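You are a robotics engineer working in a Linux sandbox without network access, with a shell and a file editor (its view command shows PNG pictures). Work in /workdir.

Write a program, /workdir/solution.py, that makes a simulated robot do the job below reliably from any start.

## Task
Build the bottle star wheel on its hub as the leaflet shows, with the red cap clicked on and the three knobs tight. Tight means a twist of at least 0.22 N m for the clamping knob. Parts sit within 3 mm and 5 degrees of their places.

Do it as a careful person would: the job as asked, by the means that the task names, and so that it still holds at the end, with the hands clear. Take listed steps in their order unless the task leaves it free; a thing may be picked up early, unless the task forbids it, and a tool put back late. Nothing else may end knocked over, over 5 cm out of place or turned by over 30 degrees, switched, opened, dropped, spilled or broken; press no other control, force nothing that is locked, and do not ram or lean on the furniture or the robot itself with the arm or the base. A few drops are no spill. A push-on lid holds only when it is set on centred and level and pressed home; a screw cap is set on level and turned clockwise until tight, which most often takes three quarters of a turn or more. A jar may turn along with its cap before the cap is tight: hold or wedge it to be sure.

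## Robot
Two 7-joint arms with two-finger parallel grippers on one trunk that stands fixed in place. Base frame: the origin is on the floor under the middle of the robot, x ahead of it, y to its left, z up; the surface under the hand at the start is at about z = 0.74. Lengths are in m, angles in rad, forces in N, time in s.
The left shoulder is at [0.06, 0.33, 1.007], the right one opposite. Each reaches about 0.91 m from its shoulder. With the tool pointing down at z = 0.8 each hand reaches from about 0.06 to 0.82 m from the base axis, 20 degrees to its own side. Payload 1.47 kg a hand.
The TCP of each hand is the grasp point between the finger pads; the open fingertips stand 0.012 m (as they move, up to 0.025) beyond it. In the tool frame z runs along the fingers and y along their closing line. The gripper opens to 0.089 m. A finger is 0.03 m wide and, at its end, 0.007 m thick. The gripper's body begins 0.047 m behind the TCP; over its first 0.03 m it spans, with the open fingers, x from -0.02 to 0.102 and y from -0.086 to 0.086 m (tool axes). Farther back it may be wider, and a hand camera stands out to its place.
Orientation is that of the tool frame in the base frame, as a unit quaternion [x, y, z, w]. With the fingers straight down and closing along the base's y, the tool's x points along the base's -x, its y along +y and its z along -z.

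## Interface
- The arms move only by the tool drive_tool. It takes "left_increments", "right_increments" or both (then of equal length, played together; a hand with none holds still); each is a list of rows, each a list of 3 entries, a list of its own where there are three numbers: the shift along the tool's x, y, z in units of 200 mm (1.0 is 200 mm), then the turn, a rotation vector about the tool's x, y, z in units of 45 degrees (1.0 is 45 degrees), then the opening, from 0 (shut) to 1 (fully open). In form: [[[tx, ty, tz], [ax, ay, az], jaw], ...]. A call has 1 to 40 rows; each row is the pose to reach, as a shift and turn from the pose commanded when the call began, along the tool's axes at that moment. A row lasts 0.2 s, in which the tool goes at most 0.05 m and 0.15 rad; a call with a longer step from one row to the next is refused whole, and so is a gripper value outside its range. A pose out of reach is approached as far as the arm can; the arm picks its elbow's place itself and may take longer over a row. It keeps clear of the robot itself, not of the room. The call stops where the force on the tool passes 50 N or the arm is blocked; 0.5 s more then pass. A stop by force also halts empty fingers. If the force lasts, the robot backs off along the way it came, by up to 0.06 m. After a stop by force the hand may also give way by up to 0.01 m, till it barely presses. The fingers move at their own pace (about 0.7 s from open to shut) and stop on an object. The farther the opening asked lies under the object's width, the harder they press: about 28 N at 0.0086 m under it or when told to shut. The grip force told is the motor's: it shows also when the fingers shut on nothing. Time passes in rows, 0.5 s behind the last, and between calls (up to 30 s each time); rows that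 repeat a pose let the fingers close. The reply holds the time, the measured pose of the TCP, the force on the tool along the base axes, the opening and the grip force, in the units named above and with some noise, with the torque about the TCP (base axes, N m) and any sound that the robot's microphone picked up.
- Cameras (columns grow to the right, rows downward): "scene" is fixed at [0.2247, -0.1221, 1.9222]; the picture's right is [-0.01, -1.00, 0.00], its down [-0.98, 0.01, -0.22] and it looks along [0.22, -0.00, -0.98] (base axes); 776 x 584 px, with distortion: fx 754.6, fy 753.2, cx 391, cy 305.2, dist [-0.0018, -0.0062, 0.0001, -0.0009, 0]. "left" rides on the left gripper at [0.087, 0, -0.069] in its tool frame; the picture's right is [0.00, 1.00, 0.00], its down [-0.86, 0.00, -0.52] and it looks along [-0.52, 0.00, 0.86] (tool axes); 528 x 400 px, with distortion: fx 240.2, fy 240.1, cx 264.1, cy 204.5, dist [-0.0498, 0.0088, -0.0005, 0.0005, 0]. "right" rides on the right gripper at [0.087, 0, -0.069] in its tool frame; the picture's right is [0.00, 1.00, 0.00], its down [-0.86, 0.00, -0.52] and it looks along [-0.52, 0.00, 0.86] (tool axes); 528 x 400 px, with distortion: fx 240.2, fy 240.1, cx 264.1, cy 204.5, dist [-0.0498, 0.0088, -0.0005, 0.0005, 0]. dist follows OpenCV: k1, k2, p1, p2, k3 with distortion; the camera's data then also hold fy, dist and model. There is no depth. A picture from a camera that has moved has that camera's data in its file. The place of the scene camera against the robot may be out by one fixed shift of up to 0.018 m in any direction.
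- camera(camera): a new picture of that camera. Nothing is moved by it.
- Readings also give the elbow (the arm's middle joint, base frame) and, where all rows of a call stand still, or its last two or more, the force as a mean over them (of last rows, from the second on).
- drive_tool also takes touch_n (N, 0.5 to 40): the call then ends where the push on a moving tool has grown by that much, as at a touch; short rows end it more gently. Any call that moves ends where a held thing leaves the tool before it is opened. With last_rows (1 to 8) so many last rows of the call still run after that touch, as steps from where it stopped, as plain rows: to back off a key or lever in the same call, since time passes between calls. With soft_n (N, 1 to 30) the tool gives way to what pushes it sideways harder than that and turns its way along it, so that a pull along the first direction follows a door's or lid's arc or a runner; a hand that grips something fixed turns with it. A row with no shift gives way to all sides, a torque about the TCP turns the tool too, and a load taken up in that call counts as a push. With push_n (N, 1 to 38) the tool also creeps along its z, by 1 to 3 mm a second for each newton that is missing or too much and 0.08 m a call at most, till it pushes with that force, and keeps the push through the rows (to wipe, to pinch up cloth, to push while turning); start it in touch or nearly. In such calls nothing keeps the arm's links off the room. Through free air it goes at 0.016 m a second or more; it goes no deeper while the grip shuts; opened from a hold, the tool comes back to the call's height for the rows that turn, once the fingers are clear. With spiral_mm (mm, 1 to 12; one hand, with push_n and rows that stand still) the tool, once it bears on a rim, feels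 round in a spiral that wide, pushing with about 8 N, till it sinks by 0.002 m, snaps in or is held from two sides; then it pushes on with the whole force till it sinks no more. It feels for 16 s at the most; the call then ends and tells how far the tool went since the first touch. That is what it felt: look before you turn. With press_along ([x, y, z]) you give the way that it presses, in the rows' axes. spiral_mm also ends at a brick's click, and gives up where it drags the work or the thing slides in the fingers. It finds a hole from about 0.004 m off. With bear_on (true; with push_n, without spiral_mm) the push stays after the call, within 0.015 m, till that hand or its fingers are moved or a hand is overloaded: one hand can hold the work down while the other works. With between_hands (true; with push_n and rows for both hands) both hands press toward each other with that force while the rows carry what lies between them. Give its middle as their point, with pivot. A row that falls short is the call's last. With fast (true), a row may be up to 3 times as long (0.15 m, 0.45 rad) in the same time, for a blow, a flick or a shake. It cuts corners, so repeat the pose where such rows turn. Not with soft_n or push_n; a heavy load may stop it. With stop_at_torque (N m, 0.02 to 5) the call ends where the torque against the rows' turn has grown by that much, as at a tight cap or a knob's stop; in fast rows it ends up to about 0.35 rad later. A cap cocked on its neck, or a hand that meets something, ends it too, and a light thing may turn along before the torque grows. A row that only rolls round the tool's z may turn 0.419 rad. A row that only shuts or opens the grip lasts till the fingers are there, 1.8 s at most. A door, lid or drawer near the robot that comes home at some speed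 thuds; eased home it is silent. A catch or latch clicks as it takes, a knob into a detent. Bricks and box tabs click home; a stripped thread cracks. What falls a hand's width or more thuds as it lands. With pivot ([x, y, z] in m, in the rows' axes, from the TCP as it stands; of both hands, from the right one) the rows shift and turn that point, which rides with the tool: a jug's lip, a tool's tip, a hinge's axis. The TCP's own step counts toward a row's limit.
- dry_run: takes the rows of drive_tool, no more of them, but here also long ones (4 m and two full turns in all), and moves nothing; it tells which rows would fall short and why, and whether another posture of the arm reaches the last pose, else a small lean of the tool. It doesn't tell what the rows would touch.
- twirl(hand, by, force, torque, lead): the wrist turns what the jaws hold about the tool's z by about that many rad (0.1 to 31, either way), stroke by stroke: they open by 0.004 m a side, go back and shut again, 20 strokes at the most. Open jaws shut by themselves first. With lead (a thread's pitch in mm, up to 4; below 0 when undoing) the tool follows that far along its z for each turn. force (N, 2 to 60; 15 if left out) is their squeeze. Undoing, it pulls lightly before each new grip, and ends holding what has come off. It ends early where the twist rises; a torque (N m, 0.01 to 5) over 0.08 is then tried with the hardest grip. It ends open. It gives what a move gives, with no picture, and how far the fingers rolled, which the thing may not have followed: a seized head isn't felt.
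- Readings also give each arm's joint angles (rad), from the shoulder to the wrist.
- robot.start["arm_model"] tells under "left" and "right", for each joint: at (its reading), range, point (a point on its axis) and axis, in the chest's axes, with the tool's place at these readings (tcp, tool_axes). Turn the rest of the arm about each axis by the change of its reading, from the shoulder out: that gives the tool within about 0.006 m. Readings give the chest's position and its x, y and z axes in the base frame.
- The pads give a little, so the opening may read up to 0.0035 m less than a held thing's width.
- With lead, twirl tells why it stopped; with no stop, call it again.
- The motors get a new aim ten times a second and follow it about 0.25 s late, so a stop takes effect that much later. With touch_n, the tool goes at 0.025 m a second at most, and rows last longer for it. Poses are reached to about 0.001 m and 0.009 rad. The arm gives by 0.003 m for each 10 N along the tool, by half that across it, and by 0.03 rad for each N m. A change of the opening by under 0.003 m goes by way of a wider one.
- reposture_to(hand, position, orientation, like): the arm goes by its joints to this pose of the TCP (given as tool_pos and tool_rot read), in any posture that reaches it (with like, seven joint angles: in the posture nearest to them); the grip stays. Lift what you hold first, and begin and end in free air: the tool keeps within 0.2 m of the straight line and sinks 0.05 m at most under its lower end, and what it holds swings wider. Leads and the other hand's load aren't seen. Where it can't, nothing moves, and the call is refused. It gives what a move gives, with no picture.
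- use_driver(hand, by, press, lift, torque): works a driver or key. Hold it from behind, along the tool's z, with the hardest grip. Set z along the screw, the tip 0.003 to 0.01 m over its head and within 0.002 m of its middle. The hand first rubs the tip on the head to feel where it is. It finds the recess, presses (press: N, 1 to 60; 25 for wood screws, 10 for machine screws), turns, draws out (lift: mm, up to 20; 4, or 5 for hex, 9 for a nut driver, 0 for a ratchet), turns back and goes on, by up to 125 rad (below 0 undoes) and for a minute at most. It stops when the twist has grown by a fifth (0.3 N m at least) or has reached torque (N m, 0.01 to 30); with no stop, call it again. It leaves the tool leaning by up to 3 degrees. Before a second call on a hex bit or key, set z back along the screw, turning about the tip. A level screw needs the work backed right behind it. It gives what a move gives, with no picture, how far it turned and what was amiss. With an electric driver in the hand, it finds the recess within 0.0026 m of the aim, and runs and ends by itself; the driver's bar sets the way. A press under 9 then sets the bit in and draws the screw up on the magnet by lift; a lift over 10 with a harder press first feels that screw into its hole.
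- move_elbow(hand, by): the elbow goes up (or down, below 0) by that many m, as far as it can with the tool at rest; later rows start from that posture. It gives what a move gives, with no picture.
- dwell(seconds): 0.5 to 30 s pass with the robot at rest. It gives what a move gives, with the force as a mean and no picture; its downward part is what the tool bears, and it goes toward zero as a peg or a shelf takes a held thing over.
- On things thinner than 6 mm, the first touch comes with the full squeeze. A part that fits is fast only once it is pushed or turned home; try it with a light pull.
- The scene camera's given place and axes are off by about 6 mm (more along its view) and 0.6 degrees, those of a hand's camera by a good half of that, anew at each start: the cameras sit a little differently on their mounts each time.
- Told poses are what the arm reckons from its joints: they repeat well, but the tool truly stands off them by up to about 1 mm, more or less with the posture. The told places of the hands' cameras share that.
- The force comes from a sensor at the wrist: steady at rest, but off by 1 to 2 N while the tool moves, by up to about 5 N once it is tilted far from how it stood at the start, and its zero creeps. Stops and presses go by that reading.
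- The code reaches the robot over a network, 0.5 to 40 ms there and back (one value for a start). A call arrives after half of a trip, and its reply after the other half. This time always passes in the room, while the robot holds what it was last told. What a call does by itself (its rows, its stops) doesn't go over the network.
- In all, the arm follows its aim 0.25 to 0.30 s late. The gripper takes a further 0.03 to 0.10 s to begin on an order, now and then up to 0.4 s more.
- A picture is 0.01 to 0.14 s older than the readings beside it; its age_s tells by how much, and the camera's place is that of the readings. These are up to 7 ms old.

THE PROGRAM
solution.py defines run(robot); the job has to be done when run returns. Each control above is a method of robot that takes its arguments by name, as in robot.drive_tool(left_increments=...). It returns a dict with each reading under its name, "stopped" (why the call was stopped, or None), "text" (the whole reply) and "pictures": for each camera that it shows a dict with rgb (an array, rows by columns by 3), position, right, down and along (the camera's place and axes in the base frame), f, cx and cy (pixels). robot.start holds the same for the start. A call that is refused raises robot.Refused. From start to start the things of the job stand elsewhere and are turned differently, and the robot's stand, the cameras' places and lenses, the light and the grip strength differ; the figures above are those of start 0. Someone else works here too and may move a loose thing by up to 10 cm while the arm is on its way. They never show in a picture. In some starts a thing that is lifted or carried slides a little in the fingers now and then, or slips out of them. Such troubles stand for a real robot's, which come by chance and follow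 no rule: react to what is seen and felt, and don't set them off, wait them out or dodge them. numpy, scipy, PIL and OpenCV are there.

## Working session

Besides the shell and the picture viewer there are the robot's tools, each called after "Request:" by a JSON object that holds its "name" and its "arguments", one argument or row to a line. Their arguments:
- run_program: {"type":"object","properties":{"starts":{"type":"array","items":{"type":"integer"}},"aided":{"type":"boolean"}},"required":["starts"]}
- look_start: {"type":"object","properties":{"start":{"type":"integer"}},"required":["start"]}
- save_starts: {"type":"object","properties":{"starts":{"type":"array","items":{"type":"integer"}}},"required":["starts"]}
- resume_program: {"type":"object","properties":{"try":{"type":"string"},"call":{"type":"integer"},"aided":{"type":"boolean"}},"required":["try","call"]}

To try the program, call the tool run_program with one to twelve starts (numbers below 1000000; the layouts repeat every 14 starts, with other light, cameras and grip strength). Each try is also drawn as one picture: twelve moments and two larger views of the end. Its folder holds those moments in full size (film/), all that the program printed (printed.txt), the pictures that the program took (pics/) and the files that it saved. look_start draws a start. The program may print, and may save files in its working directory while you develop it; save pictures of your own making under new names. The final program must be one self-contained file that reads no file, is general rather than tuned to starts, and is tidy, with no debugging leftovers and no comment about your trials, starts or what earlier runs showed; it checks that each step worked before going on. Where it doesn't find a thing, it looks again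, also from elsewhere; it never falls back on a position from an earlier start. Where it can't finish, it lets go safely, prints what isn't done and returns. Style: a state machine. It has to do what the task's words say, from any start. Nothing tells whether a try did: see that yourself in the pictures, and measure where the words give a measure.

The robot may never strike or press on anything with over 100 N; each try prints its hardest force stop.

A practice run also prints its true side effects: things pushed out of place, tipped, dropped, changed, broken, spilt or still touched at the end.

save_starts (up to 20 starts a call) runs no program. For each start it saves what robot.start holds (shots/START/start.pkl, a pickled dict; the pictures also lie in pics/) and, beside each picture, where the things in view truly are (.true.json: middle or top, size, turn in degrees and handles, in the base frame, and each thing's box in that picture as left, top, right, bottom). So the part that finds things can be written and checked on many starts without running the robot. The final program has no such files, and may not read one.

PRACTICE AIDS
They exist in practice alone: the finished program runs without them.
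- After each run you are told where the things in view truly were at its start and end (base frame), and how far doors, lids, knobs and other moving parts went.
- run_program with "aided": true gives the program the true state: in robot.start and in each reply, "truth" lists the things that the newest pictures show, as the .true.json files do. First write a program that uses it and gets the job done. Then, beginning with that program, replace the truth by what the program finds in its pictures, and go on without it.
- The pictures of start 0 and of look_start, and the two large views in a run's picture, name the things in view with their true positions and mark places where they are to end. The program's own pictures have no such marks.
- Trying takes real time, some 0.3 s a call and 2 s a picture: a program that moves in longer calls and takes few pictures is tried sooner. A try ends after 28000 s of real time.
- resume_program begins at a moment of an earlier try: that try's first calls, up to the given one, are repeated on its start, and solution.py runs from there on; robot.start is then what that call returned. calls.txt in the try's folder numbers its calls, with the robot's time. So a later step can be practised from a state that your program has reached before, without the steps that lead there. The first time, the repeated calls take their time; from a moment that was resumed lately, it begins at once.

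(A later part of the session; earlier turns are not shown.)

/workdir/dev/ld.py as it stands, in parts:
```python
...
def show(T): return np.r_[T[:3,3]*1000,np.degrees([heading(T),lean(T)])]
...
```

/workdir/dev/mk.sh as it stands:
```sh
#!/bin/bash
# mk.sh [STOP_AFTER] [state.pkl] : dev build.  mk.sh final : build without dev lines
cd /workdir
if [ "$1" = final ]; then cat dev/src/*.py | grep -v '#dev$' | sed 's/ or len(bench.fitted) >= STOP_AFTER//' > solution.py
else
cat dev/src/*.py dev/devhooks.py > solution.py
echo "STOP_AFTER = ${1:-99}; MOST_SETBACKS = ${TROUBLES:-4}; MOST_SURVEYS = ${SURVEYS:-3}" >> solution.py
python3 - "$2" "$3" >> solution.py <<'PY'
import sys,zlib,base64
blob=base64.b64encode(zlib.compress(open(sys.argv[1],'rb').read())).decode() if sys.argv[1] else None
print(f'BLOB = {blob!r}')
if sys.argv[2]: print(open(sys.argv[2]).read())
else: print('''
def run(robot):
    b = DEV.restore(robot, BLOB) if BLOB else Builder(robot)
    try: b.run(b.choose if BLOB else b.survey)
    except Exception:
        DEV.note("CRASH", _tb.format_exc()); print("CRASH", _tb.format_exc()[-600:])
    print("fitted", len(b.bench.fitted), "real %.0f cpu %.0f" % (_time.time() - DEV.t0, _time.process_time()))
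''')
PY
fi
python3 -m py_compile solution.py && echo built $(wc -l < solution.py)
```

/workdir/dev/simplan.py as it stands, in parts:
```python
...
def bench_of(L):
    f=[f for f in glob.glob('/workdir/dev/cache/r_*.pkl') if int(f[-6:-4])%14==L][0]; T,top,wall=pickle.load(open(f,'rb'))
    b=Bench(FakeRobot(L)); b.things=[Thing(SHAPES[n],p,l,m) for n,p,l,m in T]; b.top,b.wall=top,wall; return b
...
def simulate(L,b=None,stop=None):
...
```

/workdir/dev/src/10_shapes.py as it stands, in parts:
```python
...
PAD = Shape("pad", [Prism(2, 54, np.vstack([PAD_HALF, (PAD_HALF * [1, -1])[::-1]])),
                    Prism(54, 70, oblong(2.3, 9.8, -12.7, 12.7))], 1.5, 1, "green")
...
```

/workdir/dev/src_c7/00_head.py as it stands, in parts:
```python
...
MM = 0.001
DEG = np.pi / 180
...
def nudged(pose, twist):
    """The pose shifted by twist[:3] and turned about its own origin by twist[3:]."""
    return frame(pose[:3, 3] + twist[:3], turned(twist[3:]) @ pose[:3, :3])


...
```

```bash
cd /workdir && cat dev/src/25_finder.py
```

```text
# ---------------------------------------------------------------- the table as a map

TABLE_Z = 0.74
AREA = np.array([(0.12, -0.95), (0.92, 0.80)])
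OWN_PAINTS = {HUB: ("bright", "slate"), RAIL: ("wood",), TRAY: ("wood",), RISER: ("wood",),
              PLATE: ("orange",), DISC: ("blue", "slate"), PAD: ("green",), CAP: ("red",),
              WASHER: ("brass", "bright", "wood"), SPACER: ("bright", "dark", "grey", "wood", "brass", "orange"),
              KNOB: ("dark", "grey", "bright")}
TELLTALES = {SPACER: ("bright", (0.05, 0.2, 0.82, 0.92)), KNOB: ("dark", (0.02, 0.07, 1, 2)),
             WASHER: ("brass", (0.05, 0.2, 1, 2))}
FIXTURES = (HUB, RAIL, TRAY, RISER)
SURE, LIKELY = 0.42, 0.3      # merits from which a thing counts as found, and as worth a closer look


def cells(points, size):
    """The row and column in a map of the area for each point."""
    last = np.rint((AREA[1] - AREA[0]) / size).astype(int) - 1
    index = np.clip(np.rint((points[..., :2] - AREA[0]) / size).astype(int), 0, last)
    return index[..., 0], index[..., 1]


def centres(size):
    rows, columns = np.rint((AREA[1] - AREA[0]) / size).astype(int)
    return AREA[0] + size * np.stack(np.mgrid[:rows, :columns], -1)


def round_brush(radius):
    return cv2.getStructuringElement(cv2.MORPH_ELLIPSE, (2 * radius + 1, 2 * radius + 1))


def relief(things):
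    """The height of the things over the table, in cells of a millimetre."""
    heights = np.zeros(np.rint((AREA[1] - AREA[0]) / MM).astype(int), np.float32)
    for thing in things:
        points = apply(thing.pose, thing.shape.dense)
        np.maximum.at(heights, cells(points, MM), (points[:, 2] - TABLE_Z).astype(np.float32))
    return heights


def silhouette(thing, view, first=0):
    mask = np.zeros(view.size[::-1], np.uint8)
    if (thing.middle - view.camera[:3, 3]) @ view.camera[:3, 2] > 0.02:
        for prism in thing.shape.prisms[first:]:
            loop = prism.loops[0]
            ends = [view.project(apply(thing.pose, np.c_[loop, np.full(len(loop), z)])).astype(np.int32)
                    for z in (prism.z0, prism.z1)]
            for polygon in ends + list(np.stack([*ends, *np.roll(ends[::-1], 1, 1)], 1)):
                cv2.fillPoly(mask, [polygon], 1)
    return mask


# ---------------------------------------------------------------- finding things

def attitudes(shape, standing):
    """The ways in which a shape may stand, or else lie, lean or stand on its head."""
    def turns(fold):
        return np.arange(0, 360 / fold, 15) if fold else [0]

    lying = {PAD: list(product((65, 90, 115), (0, 90, 180, 270))), KNOB: [(70, 0), (90, 0), (150, 0)],
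             CAP: [(25, 0), (90, 0)], SPACER: [(45, 0), (68, 0), (90, 0)], WASHER: [(25, 0), (50, 0), (75, 0)]}[shape]
    if standing:
        ways = [(yaw, 0, 0) for yaw in turns(shape.fold)]
    else:
        ways = [(yaw, tilt, roll) for tilt, roll in lying for yaw in turns(2 if (shape, tilt) == (SPACER, 90) else 1)]
        ways += [(yaw, 180, 0) for yaw in turns(shape.fold) if shape not in (SPACER, WASHER)]
    return [(upright(0, yaw * DEG) @ about("y", tilt * DEG) @ about("z", roll * DEG))[:3, :3] for yaw, tilt, roll in ways]


def share_of(paints, shape, pose, views, others):
    """How much of a shape shows in these paints."""
    right = total = 0
    points = apply(pose, shape.skin[::max(1, len(shape.skin) // 150)])
    points += 0.1 * (points.mean(0) - points)
    for view in views:
        pixels = view.project(points)
        seen = view.sees(pixels) & ~hidden_by(others, points, view.camera[:3, 3])
        right += np.isin(view.sample(view.paints, pixels[seen], cv2.INTER_NEAREST), list(map(PAINTS.index, paints))).sum()
        total += seen.sum()
    return right / max(total, 1)


def right_way_round(pose, views):
    """A factor on the merit of the cap: its open end has a dark middle, and its closed end has none."""
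    votes = 0
    for view in views:
        facing = unit(view.camera[:3, 3] - pose[:3, 3]) @ pose[:3, 2]
        rings = view.project(apply(pose, [np.c_[circle(radius * MM), np.full(32, CAP.height * (facing > 0))] for radius in (3.5, 11.5)]))
        middle, rim = np.median(view.sample(view.tones, rings)[..., 0], 1) + 1
        votes += facing ** 3 * np.clip(middle / rim - 0.85, -0.15, 0.15) * view.sees(rings).all()
    return np.interp(votes, (-0.02, 0), (0.3, 1))


def merit(shape, pose, views, others):
    """How well the views bear out a pose: the share of edges found, less any wrong colour."""
    outlines = [Outline(shape, pose, view, others, 2) for view in views]
    colour = min(1, 0.25 + share_of(OWN_PAINTS[shape], shape, pose, views, others))
    return agreement([o for o in outlines if len(o.points)], pose) * colour * (right_way_round(pose, views) if shape is CAP else 1)


def credit(shape, pose, views, others):
    """A factor on the merit of a plain part: a spacer glints in places, a knob has dark sides, a washer is golden."""
    if shape not in TELLTALES:
        return 1
    paint, bounds = TELLTALES[shape]
    return np.interp(share_of([paint], shape, pose, views, others), bounds, (0.6, 1, 1, 0.6))


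def best_views(views, point, others, count):
    """The views that show the point largest and unhidden."""
    def rank(view):
        pixel = view.project(point[None])
        ring = pixel + 12 * circle(1, sides=4)
        shown = view.sees(np.vstack([pixel, ring])).mean() - 0.5 * hidden_by(others, point[None], view.camera[:3, 3])[0]
        return shown / np.linalg.norm(view.camera[:3, 3] - point)

    ranks = np.array([rank(view) for view in views])
    return [views[k] for k in np.argsort(-ranks)[:count] if ranks[k] > 0]


def search(shape, spot, floors, views, ways, span):
    """Tries each attitude at all places round the spot; gives the poses, the best first."""
    steps = np.arange(-span, span + 1, 2) * MM
    shifts = np.stack(np.meshgrid(steps, steps, np.array(floors) - floors[0]), -1).reshape(-1, 3)
    own = [view.painted(*OWN_PAINTS[shape]) * 1.0 - view.painted("grey") for view in views]
    found = []
    for axes in ways:
        pose = shape.resting(axes, spot, floors[0])
        middle = apply(pose, shape.middle)
        inside = apply(pose, shape.skin[::max(1, len(shape.skin) // 40)])
        scores, weight = np.zeros(len(shifts)), 10
        for view, paint in zip(views, own):
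            outline = Outline(shape, pose, view)
            stride = max(1, len(outline.pixels) // 80)
            moved = view.project(middle + shifts) - view.project(middle)

            def near(pixels):
                index = np.clip(np.rint(pixels + moved[:, None]).astype(int), 0, view.size - 1)
                return index[..., 1], index[..., 0]

            if len(outline.pixels):
                way = np.rint(np.arctan2(*outline.normals[::stride].T[::-1]) * 8 / np.pi).astype(int) % 8
                score = view.guides[(way, *near(outline.pixels[::stride]))].mean(1) / 100
                if shape.colour:
                    score += 0.4 * paint[near(view.project(inside))].mean(1)
                scores += len(outline.pixels) * score
                weight += len(outline.pixels)
        found.append((scores.max() / weight, shifted(pose, shifts[scores.argmax()])))
    return [pose for _, pose in sorted(found, key=lambda entry: -entry[0])]


def squared(shape, pose):
    """The nearest pose in which the shape stands square, either way up, or lies level."""
    angle = wrapped(lean(pose), np.pi / 2)
    axes = turned(unit(np.cross(pose[:3, 2], UP)) * angle) @ pose[:3, :3]
    return frame(apply(pose, shape.middle) - axes @ shape.middle, axes)


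def refine(shape, pose, views, others, reaches=(4, 2)):
    """Fits a pose, square to the table unless a lean fits clearly better; gives it and its merit."""
    prior = doubt(5, 0.02, 10, 1 if shape is HUB else 0.1) if shape in FIXTURES else doubt(5, 10)
    pose = fit(shape, pose, views, others, prior, reaches)[0]
    found = [(pose, merit(shape, pose, views, others))]
    if shape not in FIXTURES and abs(wrapped(lean(pose), np.pi / 2)) < min(12 * DEG, 2.5 * MM / shape.reach):
        pose = fit(shape, squared(shape, pose), views, others, doubt(3, 0.05, 5), (2,))[0]
        found.append((pose, merit(shape, pose, views, others) + 0.02))
    if shape is CAP:
        found.append((CAP.turned_over(pose), merit(CAP, CAP.turned_over(pose), views, others)))
    return max(found, key=lambda entry: entry[1])


def lookalikes(shape, pose):
    """Other poses in which a pad or a knob that does not stand would look much the same."""
    if shape is KNOB:
        return [pose @ about("z", angle * DEG) for angle in (20, 40)]
    ends = [frame((0, 0, height)) @ about("x", np.pi) for height in (0.040, 0.056, 0.072)]
    ends += [frame((0, 0, height)) for height in (-0.016, 0, 0.016)]
    return [pose @ end @ about("z", angle) for end in ends for angle in (0, np.pi)] if shape is PAD else []


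def possible(shape, pose, others):
    """Whether a thing can be there: not inside the table or another thing, nor round another thing."""
    def inside(one, other):
        inner = one.middle + 0.8 * (one.skin - one.middle)
        twins = one.shape is other.shape and np.linalg.norm(one.middle - other.middle) < 9 * MM
        return twins or np.mean(other.shape.distance(apply(inverse(other.pose), inner)) < 0) > 0.2

    thing = Thing(shape, pose)
    near = [other for other in others if np.linalg.norm(other.middle - thing.middle) < other.shape.reach + shape.reach]
    return thing.skin[:, 2].min() > TABLE_Z - 7 * MM and not any(inside(thing, other) or inside(other, thing) for other in near)


class Finder:
    """Looks for things in a set of views, leaving aside what the known things explain; hints are guesses to try."""

    CELL = 3 * MM

    def __init__(self, views, known, hints=()):
        self.views, self.known, self.hints = views, [], hints
        self.grid = centres(self.CELL)
        self.layers, self.unsure = {}, []
        self.begun = any(thing.shape is PLATE and not thing.loose for thing in known)     # the hub's flange is hidden
        self.covered, self.plain, self.taken = ([np.zeros(view.size[::-1], bool) for view in views] for _ in range(3))
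        for thing in known:
            self.explain(thing)

    def explain(self, thing):
        """Marks the pixels that the thing takes up, those in which it shows, and their surroundings."""
        self.known.append(thing)
        for view, covered, plain, taken in zip(self.views, self.covered, self.plain, self.taken):
            mask = silhouette(thing, view)
            taken |= cv2.erode(mask, round_brush(2)) * bool(thing.shape.colour) > 0
            mask = cv2.dilate(mask, round_brush(3)) > 0
            own, whole = view.painted(*OWN_PAINTS[thing.shape]), thing.shape.radius < 0.03
            if thing.shape is HUB:
                own, whole = view.painted("slate"), cv2.dilate(silhouette(thing, view, 1 + self.begun), round_brush(2)) > 0
            own |= whole & ~view.painted("red", "brass", "green")
            covered |= mask & own
            plain |= mask & (cv2.dilate(own.astype(np.uint8), round_brush(3)) > 0)

    @cached_property
    def decks(self):
        """The height of the broad raised tops on which a part may have come to lie."""
        heights = relief([thing for thing in self.known if thing.shape in (HUB, PLATE, DISC)])[cells(self.grid, MM)]
        for change in (cv2.MORPH_CLOSE, cv2.MORPH_OPEN):
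            heights = cv2.morphologyEx(heights, change, round_brush(7 if change == cv2.MORPH_OPEN else 4))
        return heights * (heights > 0.02)

    def from_above(self, images, level, raised=False):
        """The mean of what the views show at each cell, at this height over the table or the decks."""
        if (level, raised) not in self.layers:
            self.layers = dict(list(self.layers.items())[-2:])
            points = np.dstack([self.grid, np.full(self.grid.shape[:2], TABLE_Z + level * MM + (self.decks if raised else 0))])
            maps = [np.int16(np.rint(view.project(points))) for view in self.views]
            seen = sum(cv2.remap(view.clear, m, None, cv2.INTER_NEAREST) for view, m in zip(self.views, maps))
            self.layers[level, raised] = maps, seen
        maps, seen = self.layers[level, raised]
        total = sum(cv2.remap((image * view.clear).astype(np.float32), m, None, cv2.INTER_NEAREST)
                    for image, view, m in zip(images, self.views, maps))
        return total / (seen + 0.5)

    def coloured(self, *paints):
        return [view.painted(*paints) & ~covered for view, covered in zip(self.views, self.covered)]

    def large(self, shape):
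        """The best match for a large thing, as its pose and its merit."""
        level = {PLATE: 28, RISER: 17}.get(shape, 8)
        paint = self.from_above(self.coloured(*OWN_PAINTS[shape]), level)
        bare = self.from_above([view.painted("grey") for view in self.views], level)
        reach = int(shape.radius / self.CELL) + 8
        offsets = self.CELL * np.stack(np.mgrid[-reach:reach + 1, -reach:reach + 1], -1)
        fold = {HUB: 4, RAIL: 2}.get(shape, shape.fold)
        scores, yaws, found = np.full(paint.shape, -9.0), np.zeros(paint.shape), [(None, 0)]
        found += [refine(shape, hint.pose, best_views(self.views, hint.middle, [], 4), self.known, (8, 4, 2))
                  for hint in self.hints if hint.shape is shape]
        for yaw in np.arange(0, 2 * np.pi / fold, min(10 * DEG, 0.008 / shape.radius)) if fold else [0]:
            gap = shape.prisms[0].flat_distance(spun(offsets, -yaw))
            inside, band = ((mask / mask.sum()).astype(np.float32) for mask in (gap < 0, (gap > 0) & (gap < 0.018)))
            score = cv2.filter2D(paint - bare, -1, inside) - cv2.filter2D(paint - 0.5 * bare, -1, band)
            scores, yaws = np.maximum(scores, score), np.where(score > scores, yaw, yaws)
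        for _ in range(3):
            cell = np.unravel_index(scores.argmax(), scores.shape)
            spot = self.grid[cell]
            views = best_views(self.views, np.r_[spot, TABLE_Z + level * MM], [], 9 if shape is RAIL else 4)
            turns = np.arange(fold) * 2 * np.pi / fold if shape.fold == 1 else [0]
            found += [refine(shape, upright((*spot, TABLE_Z + floor), yaws[cell] + turn), views, self.known, (12, 8, 4, 2))
                      for floor in ((0, 18 * MM) if shape is PLATE else (0,)) for turn in turns]
            found = [entry for entry in found if entry[1] == 0 or possible(shape, entry[0], self.known)]
            if max(entry[1] for entry in found) > 0.45:
                break
            scores[np.linalg.norm(self.grid - spot, axis=2) < shape.radius] = -9
        return max(found, key=lambda entry: entry[1])

    def unexplained(self):
        """Where the views show small edges or colours that no known thing accounts for."""
        images = []
        for view, covered, plain, taken in zip(self.views, self.covered, self.plain, self.taken):
            strange = ~view.painted("grey", "unseen") & ~plain
            wide = cv2.morphologyEx(strange.astype(np.uint8), cv2.MORPH_CLOSE, round_brush(3))
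            wide = cv2.dilate(cv2.morphologyEx(wide, cv2.MORPH_OPEN, round_brush(24)), round_brush(5))
            marks = ((view.edges > 50) | taken) & ~plain | view.painted("bright") & ~covered
            images.append(cv2.dilate((marks & (wide == 0)).astype(np.uint8), round_brush(2)))
        return images

    def evidence(self, shapes):
        """Where the views agree that one of these small things is on the table."""
        images = self.coloured(shapes[0].colour) if shapes[0].colour else self.unexplained()
        bars = [cv2.line(np.zeros((33, 33), np.uint8), end, (32 - end[0], 32 - end[1]), 1)
                for end in np.rint(16 + circle(16, sides=24)[:12]).astype(int).tolist()]
        layers = [cv2.GaussianBlur(self.from_above(images, level, True), (0, 0), 2.2) for level in (10, 22, 36)]
        return np.max([layer - 0.8 * np.max([cv2.morphologyEx(layer, cv2.MORPH_OPEN, bar) for bar in bars], 0)
                       for layer in layers], 0)

    def ground(self, hub):
        """Masks of the cells: the open table top, and the leaflet that stands behind the hub."""
        bare = self.from_above([view.painted("grey") | plain for view, plain in zip(self.views, self.plain)], 0)
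        other = self.from_above([~view.painted("grey") & ~plain for view, plain in zip(self.views, self.plain)], 0)
        edges = self.from_above([cv2.dilate(np.uint8((view.edges > 30) & ~plain), round_brush(3))
                                 for view, plain in zip(self.views, self.plain)], 0)
        patches = ndimage.label(cv2.morphologyEx(np.uint8(bare > other + 1.5 * edges), cv2.MORPH_OPEN, round_brush(4)))[0]
        patches = patches == np.bincount(patches[patches > 0]).argmax()
        top = np.zeros(bare.shape, np.uint8)
        cv2.fillConvexPoly(top, cv2.convexHull(cv2.findNonZero(np.uint8(patches))), 1)
        behind = (self.grid[..., 0] > hub[0] + 0.12) & (np.abs(self.grid[..., 1] - hub[1]) < 0.45)
        wall = cv2.morphologyEx(np.uint8((other > 3 * bare) & behind), cv2.MORPH_CLOSE, round_brush(2))
        wall = cv2.morphologyEx(wall, cv2.MORPH_OPEN, np.ones((13, 13)))
        return top > cv2.dilate(np.maximum.accumulate(wall), np.ones((15, 15))), wall > 0

    def small(self, shapes, spot):
        """The best match near the spot among these shapes, as a loose thing, or None."""
        near = [thing for thing in self.known if (thing.shape.radius > 0.03 or thing.shape is CAP)
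                and np.linalg.norm(thing.middle[:2] - spot) < thing.shape.reach + 0.02]
        heights = relief(near)[cells(spot + np.vstack([circle(r * MM, sides=8) for r in (4, 8, 13)]), MM)]
        floors = TABLE_Z + np.unique(np.round(np.percentile(heights, [0, 40, 85]) / (4 * MM))) * 4 * MM
        if WASHER in shapes and any(thing.shape is RAIL for thing in near):
            floors = np.union1d(floors, TABLE_Z + PEG_SHOULDER)
        views = best_views(self.views, np.r_[spot, floors[-1] + 0.02], self.known, 5)
        found = []

        def consider(shape, poses, highest=None):
            for pose in poses:
                pose, score = refine(shape, pose, views, self.known)
                if highest:
                    score *= credit(shape, pose, views, self.known) * (apply(pose, shape.skin)[:, 2].min() < highest)
                if score and possible(shape, pose, self.known):
                    found.append(Thing(shape, pose, True, score * (1 if len(views) > 1 else 0.8)))
            found.sort(key=lambda thing: -thing.merit)

        for hint in self.hints if views else ():
            if hint.shape in shapes and np.linalg.norm(hint.middle[:2] - spot) < hint.shape.reach:
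                consider(hint.shape, [hint.pose])
        for standing in (True, False) if views else ():
            for shape in shapes:
                poses = search(shape, spot, floors, views, attitudes(shape, standing), 18 if shape is PAD else 12)
                consider(shape, poses[:(4 if standing else 12) if shape is PAD else (2 if standing else 5)], floors[-1] + 6 * MM)
            if shapes[0].colour and found and found[0].merit > 0.66:
                break
        if found and found[0].merit > 0.25 and lean(found[0].pose) > 12 * DEG:
            consider(found[0].shape, lookalikes(found[0].shape, found[0].pose), floors[-1] + 6 * MM)
        return found[0] if found else None

    def spots(self, shapes, where):
        """Where to look and for which of these shapes, the likeliest places first."""
        yield from ((hint.middle[:2], [hint.shape]) for hint in self.hints if hint.shape in shapes)
        allowed, count, misses = where.copy(), None, 0
        while misses < 40:
            if count != len(self.known):
                evidence, count = self.evidence(shapes), len(self.known)
            if (evidence * allowed).max() < 0.1:
                return
            spot = self.grid.reshape(-1, 2)[(evidence * allowed).argmax()]
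            allowed[np.linalg.norm(self.grid - spot, axis=2) < 0.016] = False
            yield spot, shapes
            misses += count == len(self.known)

    def gather(self, missing, where):
        """Finds as many of the missing small shapes as it can, on the cells of this mask."""
        missing, things = list(missing), []

        def take(thing):
            things.append(thing)
            missing.remove(thing.shape)
            self.explain(thing)

        for kinds in ((PAD,), (CAP,), (WASHER,), (SPACER, KNOB)):
            doubtful = []
            for spot, shapes in self.spots(kinds, where) if set(kinds) & set(missing) else ():
                wanted = [shape for shape in shapes if shape in missing]
                thing = self.small(wanted, spot) if wanted and where[cells(spot, self.CELL)] else None
                if thing and where[cells(thing.middle, self.CELL)]:
                    if thing.merit > SURE:
                        take(thing)
                    else:
                        doubtful.append((thing, spot))
                if not set(kinds) & set(missing):
                    break
            for thing, spot in sorted(doubtful, key=lambda entry: -entry[0].merit):
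                if thing.merit > LIKELY and thing.shape in missing and possible(thing.shape, thing.pose, self.known):
                    take(thing)
                elif set(kinds) & set(missing):
                    self.unsure.append(spot)
        return things
```

```bash
cd /workdir && cat dev/fuzz.py dev/simplan.py dev/x_drop.py dev/prep.sh
```

```text
# drop a part at a random place/attitude at its stage of the build and see if the planner can fit it
_n=__name__; __name__='x'; exec(open('/workdir/dev/simplan.py').read()); __name__=_n
import copy
ATT={PAD:[('up',0,0),('face',90,0),('back',90,180),('side',90,70),('side',90,-70)],KNOB:[('up',0,0),('lie',72,0),('inv',180,0)],SPACER:[('up',0,0),('lie',90,0)],
     CAP:[('up',0,0),('lie',90,0),('inv',180,0)],WASHER:[('up',0,0)],DISC:[('up',0,0)]}
def step(b):
    plan=b.planner(0).next_move(b.seats()); t=plan.thing; b.arms.sort(key=lambda a:a is not plan.arm); t.pose=plan.goal
    if plan.seat: b.count_as_fitted(t,plan.seat)
    else: t.moves+=1
    return plan
def drop(b,t,rng,far):
    name,tilt,roll=ATT[t.shape][rng.integers(len(ATT[t.shape]))]
    others=b.others(t); H=cv2.dilate(relief(others),round_brush(1))
    while True:
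        spot=b.hub.middle[:2]+rng.uniform(-1,1,2)*(0.2,far)
        axes=(upright(0,rng.uniform(0,6.3))@about('y',tilt*DEG)@about('z',roll*DEG))[:3,:3]
        pose=t.shape.resting(axes,spot,TABLE_Z); sk=apply(pose,t.shape.dense); under=H[cells(sk,MM)]
        if not b.top[cells(sk,Finder.CELL)].all(): continue
        if under.max()==0: where='table'; break
        if under.max()-np.percentile(under,25)<0.001: pose=shifted(pose,UP*under.max()); where='on%.0f'%(under.max()*1e3); break
    t.pose=pose; t.moves=0; return '%s %s %s d(%.0f,%.0f) yaw %.0f'%(t.shape.name,name,where,*(spot-b.hub.middle[:2])*1e3,heading(pose)/DEG)
for arg in sys.argv[1:]:
    L,seed=map(int,arg.split(':')); rng=np.random.default_rng(seed*100+L); b=bench_of(L); n=0; bad=0; T0=time.time()
    for t in b.things:
        if t.loose: t.pose=nudged(t.pose,np.r_[rng.normal(0,0.8*MM,3),rng.normal(0,0.4*DEG,3)])
    try:
      while b.seats():
        shape=b.seats()[0].shape; parts=[t for t in b.things if t.loose and t.shape is shape]
        if not parts: break
        if len(parts)==1 and shape in ATT and shape is not DISC:
            for k in range(3):
                c=copy.copy(b); c.things=[copy.copy(t) for t in b.things]; c.fitted=[c.things[b.things.index(t)] for t in b.fitted]; c.arms=b.arms[:]
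                t=c.things[b.things.index(parts[0])]; d=drop(c,t,rng,0.25); n+=1
                try:
                    for m in range(9):
                        step(c)
                        if not t.loose: break
                    else: print(L,'LOOP',d); bad+=1
                except Trouble: print(L,'FAIL',d,'after',m,show(t.pose).round()); bad+=1
        step(b)
    except Trouble as e: print(L,'BASE FAIL',e,[show(t.pose).round() for t in parts])
    print(L,'done',n,bad,'%.0fs'%(time.time()-T0),flush=True)
_n=__name__; __name__='x'; exec(open('/workdir/dev/replay.py').read()); __name__=_n
class FakeRobot:
    def __init__(s,L): s.start=pickle.load(open(f'/workdir/shots/{L}/start.pkl','rb'))
def bench_of(L):
    f=[f for f in glob.glob('/workdir/dev/cache/r_*.pkl') if int(f[-6:-4])%14==L][0]; T,top,wall=pickle.load(open(f,'rb'))
    b=Bench(FakeRobot(L)); b.things=[Thing(SHAPES[n],p,l,m) for n,p,l,m in T]; b.top,b.wall=top,wall; return b
tl=lambda T:'%.0f'%np.degrees(np.arctan2(T[2,0],-T[2,2]))
def simulate(L,b=None,stop=None):
    b=b or bench_of(L); out=[]; T0=time.time()
    while len(out)<45:
        seats=b.seats()
        if not seats or seats[0].shape is stop: break
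        if not any(t.loose and t.shape is seats[0].shape for t in b.things): out.append('MISSING '+seats[0].shape.name); break
        t0=time.time()
        try: plan=b.planner(0).next_move(seats)
        except Trouble as e: out.append('FAIL '+str(e)+str([show(t.pose).round() for t in b.things if t.loose and t.shape is seats[0].shape])); break
        t=plan.thing; b.arms.sort(key=lambda a:a is not plan.arm)
        d=f'{plan.arm.hand[0].upper()}:{t.shape.name.split()[-1]}'
        if t.shape is PLATE:
            d+='(D%.0f psi%.0f%s)'%(plan.droop/DEG,heading(plan.goal)/DEG,' out' if plan.hold[0,0]>0 else '')
            if lean(t.pose)<2*DEG and t.pose[2,3]>0.752 and b.missing([RISER]*2): b.things.append(Thing(RISER,upright((*t.pose[:2,3],TABLE_Z))))
        elif not plan.seat: d+='[%.0f>%.0f w%.0f tilt %s>%s %s to %s]'%(lean(t.pose)/DEG,lean(plan.goal)/DEG,plan.width/MM,tl(t.pose@plan.hold),tl(plan.goal@plan.hold),(t.middle[:2]*100).round().astype(int),(plan.goal[:2,3]*100).round().astype(int))
        elif t.shape is PAD: d+='%.0f'%(plan.width/MM)
        if time.time()-t0>4: d+='<%.0fs>'%(time.time()-t0)
        out.append(d)
        if plan.seat: t.pose=plan.goal; b.count_as_fitted(t,plan.seat)
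        else: t.pose=plan.goal; t.moves+=1
    print(L," ".join(o for o in out if "(" in o or "FAIL" in o or "MISS" in o or "<" in o or '[' in o),len(out),'%.0fs'%(time.time()-T0),flush=True); return b
if __name__=='__main__':
  for L in map(int,sys.argv[1:]): simulate(L)
def state_bench(run,call=9999):
    import zlib,base64
    R=Run(run); f=R.dir+'/state_%04d.pkl'%max(c for c in R.states if c<=call)
    return DEV.restore(FakeRobot(R.start%14),base64.b64encode(zlib.compress(open(f,'rb').read()))).bench
# experiment: let go of parts in mid-carry to practise the recovery
class X: b=None; rows=None; todo=None; state=''; last=None
_drive=Arm.drive
def _dropping(self,path,jaw=None,**options):
    b=X.b
    if b.load is None: X.last=None
    elif X.state in ('lift','align','set_down','tip_plate','level_plate') and 'touch_n' not in options:
        if X.last is not b.load:
            X.last=b.load; X.rows=int(X.rng.integers(3,30 if b.load.shape is PLATE else 18)) if b.load.shape in X.todo else None
        if X.rows is not None:
            if X.rows<len(path):
                _drive(self,path[:max(1,X.rows)],jaw,**options); X.rows=None; X.todo.remove(b.load.shape)
                DEV.feel('DROP '+b.load.shape.name+' in '+X.state,self)
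                _drive(self,[self.aim]*2,self.opening+0.012); _drive(self,[self.aim],0)
                return 'the held thing left the tool'
            X.rows-=len(path)
    return _drive(self,path,jaw,**options)
Arm.drive=_dropping
_note=DEV.note
def _noting(*a):
    if a[0]=='==': X.state=a[1]
    _note(*a)
DEV.note=_noting
def run(robot):
    b=X.b=DEV.restore(robot,BLOB) if BLOB else Builder(robot)
    X.rng=np.random.default_rng(SEED+int(abs(sum(robot.start['right_joint angles'])+sum(robot.start['left_tool_pos']))*1e4))
    X.todo=[s for s,p in CHANCES if X.rng.random()<p]; DEV.note('TODO',[s.name for s in X.todo])
    try: b.run(b.choose if BLOB else b.survey)
    except Exception:
        DEV.note("CRASH", _tb.format_exc()); print("CRASH", _tb.format_exc()[-600:])
    print("fitted", len(b.bench.fitted), "real %.0f cpu %.0f" % (_time.time() - DEV.t0, _time.process_time()))
SEED=0; CHANCES=[(PLATE,.3),(SPACER,.7),(PAD,.7),(DISC,.7),(CAP,1),(WASHER,1),(WASHER,.5),(KNOB,.8)]
#!/bin/bash
# prep.sh script args... : split args over two processes
export OMP_NUM_THREADS=1 OPENBLAS_NUM_THREADS=1; cd /workdir; s=$1; shift; a=(); b=(); i=0
for x in "$@"; do if (( i++ % 2 )); then b+=($x); else a+=($x); fi; done
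python3 $s "${a[@]}" > /tmp/o1 2>&1 & python3 $s "${b[@]}" > /tmp/o2 2>&1; wait; cat /tmp/o1 /tmp/o2 | tr -s ' '
```

```bash
cd /workdir && dev/mk.sh && cat > /tmp/l12.py <<'EOF'
_n=__name__; __name__='x'; exec(open('/workdir/dev/simplan.py').read()); __name__=_n
L=12
for seed in range(1,5):
    rng=np.random.default_rng(seed*100+L); b=bench_of(L)
    for t in b.things:
        if t.loose: t.pose=nudged(t.pose,np.r_[rng.normal(0,0.8*MM,3),rng.normal(0,0.4*DEG,3)])
    if seed==1:
        for t in b.things: print(t.shape.name, show(t.pose).round())
    simulate(L,b,PAD)
EOF
OMP_NUM_THREADS=1 python3 /tmp/l12.py
```

```text
built 2354
hub [ 630. -150.  740.    0.    0.]
star plate [673. 120. 760.   9.   0.]
star plate [ 679. -531.  751.   52.    7.]
clamp disc [ 490. -584.  740.   41.    1.]
rail [ 430. -165.  740.   -0.    0.]
tray [464. 219. 740. 180.   0.]
riser [ 675. -420.  740.   -1.    0.]
pad [ 497.    1.  742. -161.    1.]
pad [424. 331. 742. -62.   1.]
pad [ 503. -131.  739.  149.    0.]
pad [513. -70. 739.  75.   1.]
pad [758. -94. 740.  67.   0.]
pad [728. 269. 739. -11.   0.]
red cap [ 514. -255.  741.    0.    0.]
washer [ 430. -120.  759.    1.    1.]
washer [ 431. -173.  760.   -1.    0.]
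washer [431. -66. 757.   2.   0.]
spacer [462. -26. 748.  98.  90.]
spacer [657. 328. 739.  -1.   0.]
spacer [663. 274. 741.   0.   0.]
knob [505.  94. 740.  23.   1.]
knob [ 404. -461.  742.   42.    0.]
knob [ 440. -255.  748.    5.    1.]
12 R:pad[0>0 w20 tilt 0>-0 [ 50 -13] to [ 53 -32]] R:pad[0>0 w20 tilt -15>-15 [76 -9] to [55  4]] R:plate(D0 psi-60)<6s> L:spacer[0>0 w20 tilt 0>-0 [66 27] to [61  2]]<5s> L:spacer[0>0 w20 tilt 0>-0 [66 33] to [61  2]] R:pad[1>0 w20 tilt 1>-0 [51 -7] to [ 61 -34]] L:pad[1>0 w25 tilt 1>-0 [50  0] to [50  2]] R:washer[0>50 w22 tilt 45>-5 [43 -7] to [53 -1]]<7s> R:washer[50>50 w22 tilt 5>5 [53 -1] to [53 -1]]<6s> R:pad[0>0 w25 tilt -0>-0 [50  2] to [50  2]]<6s> FAIL there is no way to fit a spacer[array([462., -26., 748.,  98.,  90.])] 13 47s
12 R:pad[1>0 w25 tilt 1>-0 [ 50 -13] to [ 53 -32]] R:pad[1>0 w20 tilt -16>-15 [76 -9] to [55  4]] R:plate(D0 psi-60)<6s> L:spacer[1>0 w20 tilt 1>-0 [66 27] to [61  2]]<5s> L:spacer[0>0 w20 tilt 0>-0 [66 33] to [61  2]] R:pad[1>0 w25 tilt 1>-0 [51 -7] to [ 61 -34]] R:pad[0>0 w25 tilt 0>-0 [50  0] to [50  2]] R:spacer[91>90 w20 tilt -1>-0 [48 -2] to [ 58 -38]] R:spacer[90>0 w20 tilt 60>-30 [ 57 -39] to [ 57 -39]] R:plate(D55 psi60) 13 29s
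12 R:pad[0>0 w20 tilt 0>-0 [ 50 -13] to [ 53 -32]] R:pad[0>0 w20 tilt -15>-15 [76 -9] to [55  4]] R:plate(D0 psi-60)<6s> L:spacer[1>0 w20 tilt 1>-0 [66 27] to [61  2]]<4s> L:spacer[0>0 w20 tilt 0>-0 [66 33] to [61  2]] R:pad[0>0 w25 tilt 0>-0 [51 -7] to [ 61 -34]] R:pad[0>0 w25 tilt 0>-0 [50  0] to [50  4]] R:spacer[90>90 w20 tilt 0>-0 [48 -2] to [ 56 -38]] R:spacer[90>0 w20 tilt 60>-30 [ 55 -39] to [ 55 -39]] R:plate(D55 psi60) 13 24s
12 R:pad[1>0 w25 tilt 1>-0 [ 50 -13] to [57  4]] R:pad[0>0 w20 tilt -15>-15 [76 -9] to [ 61 -34]] R:plate(D0 psi-60)<6s> L:spacer[1>0 w20 tilt 1>-0 [66 27] to [61  2]]<5s> L:spacer[1>0 w20 tilt 1>-0 [66 33] to [61  2]] R:pad[1>0 w25 tilt 1>-0 [51 -7] to [ 53 -32]] R:pad[1>0 w20 tilt 1>-0 [50  0] to [52  2]] R:spacer[90>90 w20 tilt 0>-0 [48 -2] to [ 56 -38]] R:spacer[90>0 w20 tilt 60>-30 [ 55 -39] to [ 55 -39]] R:plate(D55 psi60) 13 26s
```

```bash
cd /workdir && for d in runs/01[6-9]_* runs/02[015]_*; do [ -f $d/log.txt ] || continue; n=$(grep -c 'gripped' $d/log.txt); echo "$d grips=$n $(grep -h 'TROUBLE' $d/log.txt | sed 's/.*TROUBLE //' | cut -c1-48 | sort | uniq -c | tr -s ' ' | tr '\n' ';' | cut -c1-220)"; done
```

```text
runs/016_start16 grips=21  1 no way to fit a washer; 2 the fingers did not close on the washer as they ; 2 the right arm did not arrive: short; 1 the washer does not sit on its seat;
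runs/016_start18 grips=10  1 the pad was held up or lost on its way;
runs/016_start19 grips=40  26 the fingers did not close on the washer as they ; 1 the left arm did not arrive: there is no way the; 1 the right arm did not arrive: short; 2 the right arm did not arrive: there is no way th;
runs/017_start15 grips=24 
runs/017_start16 grips=22 
runs/017_start18 grips=23 
runs/017_start19 grips=20  3 the fingers met something on the way down to the; 1 the knob did not stay where it was set down;
runs/017_start20 grips=26 
runs/019_start28 grips=0 
runs/019_start31 grips=0 
runs/019_start35 grips=0 
runs/019_start36 grips=0 
runs/019_start37 grips=0 
runs/019_start38 grips=0 
runs/019_start39 grips=0 
runs/019_start40 grips=0 
runs/019_start41 grips=0 
runs/020_start42 grips=12  3 there is no way to fit a pad ;
runs/020_start45 grips=25 
runs/020_start47 grips=22 
runs/020_start49 grips=31  3 there is no way to fit a pad ;
runs/020_start50 grips=22 
runs/020_start52 grips=31  2 the clamp disc does not go onto its seat ;
runs/020_start54 grips=17  11 the right arm did not arrive: there is no way th;
runs/021_start44 grips=23  1 the fingers did not close on the spacer as they ;
runs/021_start51 grips=6  1 the left camera could not be set up ; 1 the star plate was held up or lost on its way ; 1 there is no way to fit a spacer ;
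runs/021_start53 grips=7  1 the right arm did not arrive: it fell short ; 2 the star plate was held up or lost on its way ; 1 there is no way to fit a spacer ;
runs/021_start55 grips=10  4 the hand met something over the pad ; 1 the right arm did not arrive: it fell short ; 1 the right arm did not arrive: there is no way th;
runs/021_start56 grips=20  1 the hand met something over the red cap ; 1 the knob does not show in the fingers ; 1 the left arm did not arrive: it fell short ; 1 the right arm did not arrive: stopped in row 15 ; 1 the right arm did not arrive: th
runs/021_start63 grips=27  1 the right arm did not arrive: stopped in row 8 (; 1 the spacer is not where it was ; 2 the washer is not where it was ;
runs/021_start68 grips=34  5 reposture_to was refused: it found no way there;; 1 there is no way to fit a spacer ;
runs/025_start70 grips=26 
runs/025_start71 grips=25  1 the knob was held up or lost on its way ;
runs/025_start74 grips=23 
runs/025_start79 grips=22  1 the star plate is not where it was ;
runs/025_start81 grips=25 
runs/025_start82 grips=30 
runs/025_start83 grips=25 
```

```bash
cd /workdir && grep -n -E 'PLAN|gripped|TROUBLE' runs/025_start82/log.txt | cut -c1-210 | sed -n 1,24p
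```

```text
85:118 209 PLAN left pad [ 501.2 -131. 739.4 149.4 0.5] -> [552. 22. 740. 149.4 0. ] table w 25.4 droop 0 tool [ 495.7 -127.3 814.2 -30.6 179.5] tilt 0.404
90:126 223   gripped [ 496.26 -127.41 814.38] F [0.1 0.5 0. ] Tq [-0.11 0.02 0. ] op 26.0 27.7 None
99:136 234 PLAN right pad [757.4 -92.1 739.5 68.3 0. ] -> [ 606. -338. 740. 68.3 0. ] table w 20.3 droop 0 tool [752.5 -90.6 797.1 158.3 165. ] tilt -15
104:146 255   gripped [752.34 -90.69 796.75] F [-0.2 0. 0.1] Tq [ 0. -0.02 0.01] op 20.5 27.8 None
113:156 268 PLAN right star plate [ 673.8 120.2 757.3 -171.9 0. ] -> [ 629.5 -150. 783.2 -180. 0. ] seat w 28 droop 0 tool [563.9 104.6 775. 8.1 180. ] tilt 0.0143
117:163 285   gripped [564.44 104.41 774.95] F [ 0.8 -0.1 0. ] Tq [0.04 0.14 0.03] op 28.1 28.1 None
133:183 330 PLAN left spacer [661.3 275.9 738.9 19. 0. ] -> [606. 22. 740. 19. 0.] table w 20 droop 0 tool [661.3 275.9 773.9 30. 180. ] tilt 0.00389
137:191 351   gripped [661.66 276.79 774.08] F [ 0.1 -0.1 0. ] Tq [-0.01 0.01 0. ] op 19.6 27.8 None
146:201 363 PLAN right spacer [605.9 22.9 740.1 19.3 0.4] -> [ 671.5 -150. 787.5 30. 0. ] seat w 20 droop 0 tool [606.2 22.9 783.1 15. 179.6] tilt -0.341
151:211 386   gripped [607.44 22.41 784.35] F [ 0.4 -0.4 0.6] Tq [0.08 0.06 0.01] op 18.4 27.8 None
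165:225 404 PLAN left spacer [653.5 329.9 738.9 11. 0. ] -> [606. 22. 740. 11. 0.] table w 20 droop 0 tool [653.5 329.9 773.9 15. 180. ] tilt 0.00638
169:233 424   gripped [654.26 330.49 774.18] F [ 0. -0.4 -0.2] Tq [0.05 0. 0. ] op 18.4 27.9 None
179:244 436 PLAN right spacer [606. 21.7 740.1 5. 0.3] -> [ 608.5 -113.6 787.5 0. 0. ] seat w 20 droop 0 tool [606.1 21.5 783.1 90. 179.7] tilt 0.271
184:254 458   gripped [605.44 21.61 782.55] F [ 0.3 -0.2 0.5] Tq [0.03 0.05 0.02] op 19.6 27.8 None
198:265 473 PLAN right pad [511.2 -69.9 739.3 75.4 0. ] -> [ 534. -320. 740. 75.4 0. ] table w 20.3 droop 0 tool [511. -70.2 798.3 -14.6 180. ] tilt 0.0328
203:273 487   gripped [511.54 -70.09 799.15] F [ 0.5 -0.2 0.4] Tq [0.05 0.08 0.01] op 20.7 27.7 None
212:283 499 PLAN right pad [552.4 21.4 740.1 149.4 0.6] -> [570. 40. 740. 149.4 0. ] table w 25.4 droop 0 tool [547.8 24. 815. 149.4 179.4] tilt 0.572
216:290 514   gripped [547.24 23.91 815.45] F [ 0.4 -0.5 0.5] Tq [0.08 0.09 0.02] op 26.0 27.6 None
226:301 525 PLAN right pad [ 497.7 1.9 738.9 -160.6 0.1] -> [ 516. 22. 740. -160.6 0. ] table w 25.4 droop 0 tool [491.9 -0.1 813.8 19.4 179.9] tilt 0.0761
230:308 539   gripped [492.74 -1.29 814.35] F [ 0.6 -0.5 1. ] Tq [0.1 0.11 0.02] op 26.0 28.2 None
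239:318 550 PLAN right spacer [ 460.9 -23.5 752.4 -101.6 96.6] -> [ 558.5 -378.8 749.7 153.8 90. ] table w 20 droop 0 tool [ 479. -22.3 769.4 -176.2 173.4] tilt 6.63
243:325 564   gripped [478.84 -22.69 767.35] F [ 0.8 -0.5 0.6] Tq [0.07 0.14 0.02] op 18.4 27.4 None
257:341 593 PLAN right spacer [ 558.3 -379. 748.8 153.7 90. ] -> [ 552. -392. 740. 95.7 0. ] table w 20 droop 0 tool [ 543.4 -409.3 768.3 63.7 120. ] tilt 60
261:348 609   gripped [ 543.64 -409.39 769.45] F [ 2.6 -2.7 1.2] Tq [0.08 0.32 0.48] op 18.4 28.0 None
```

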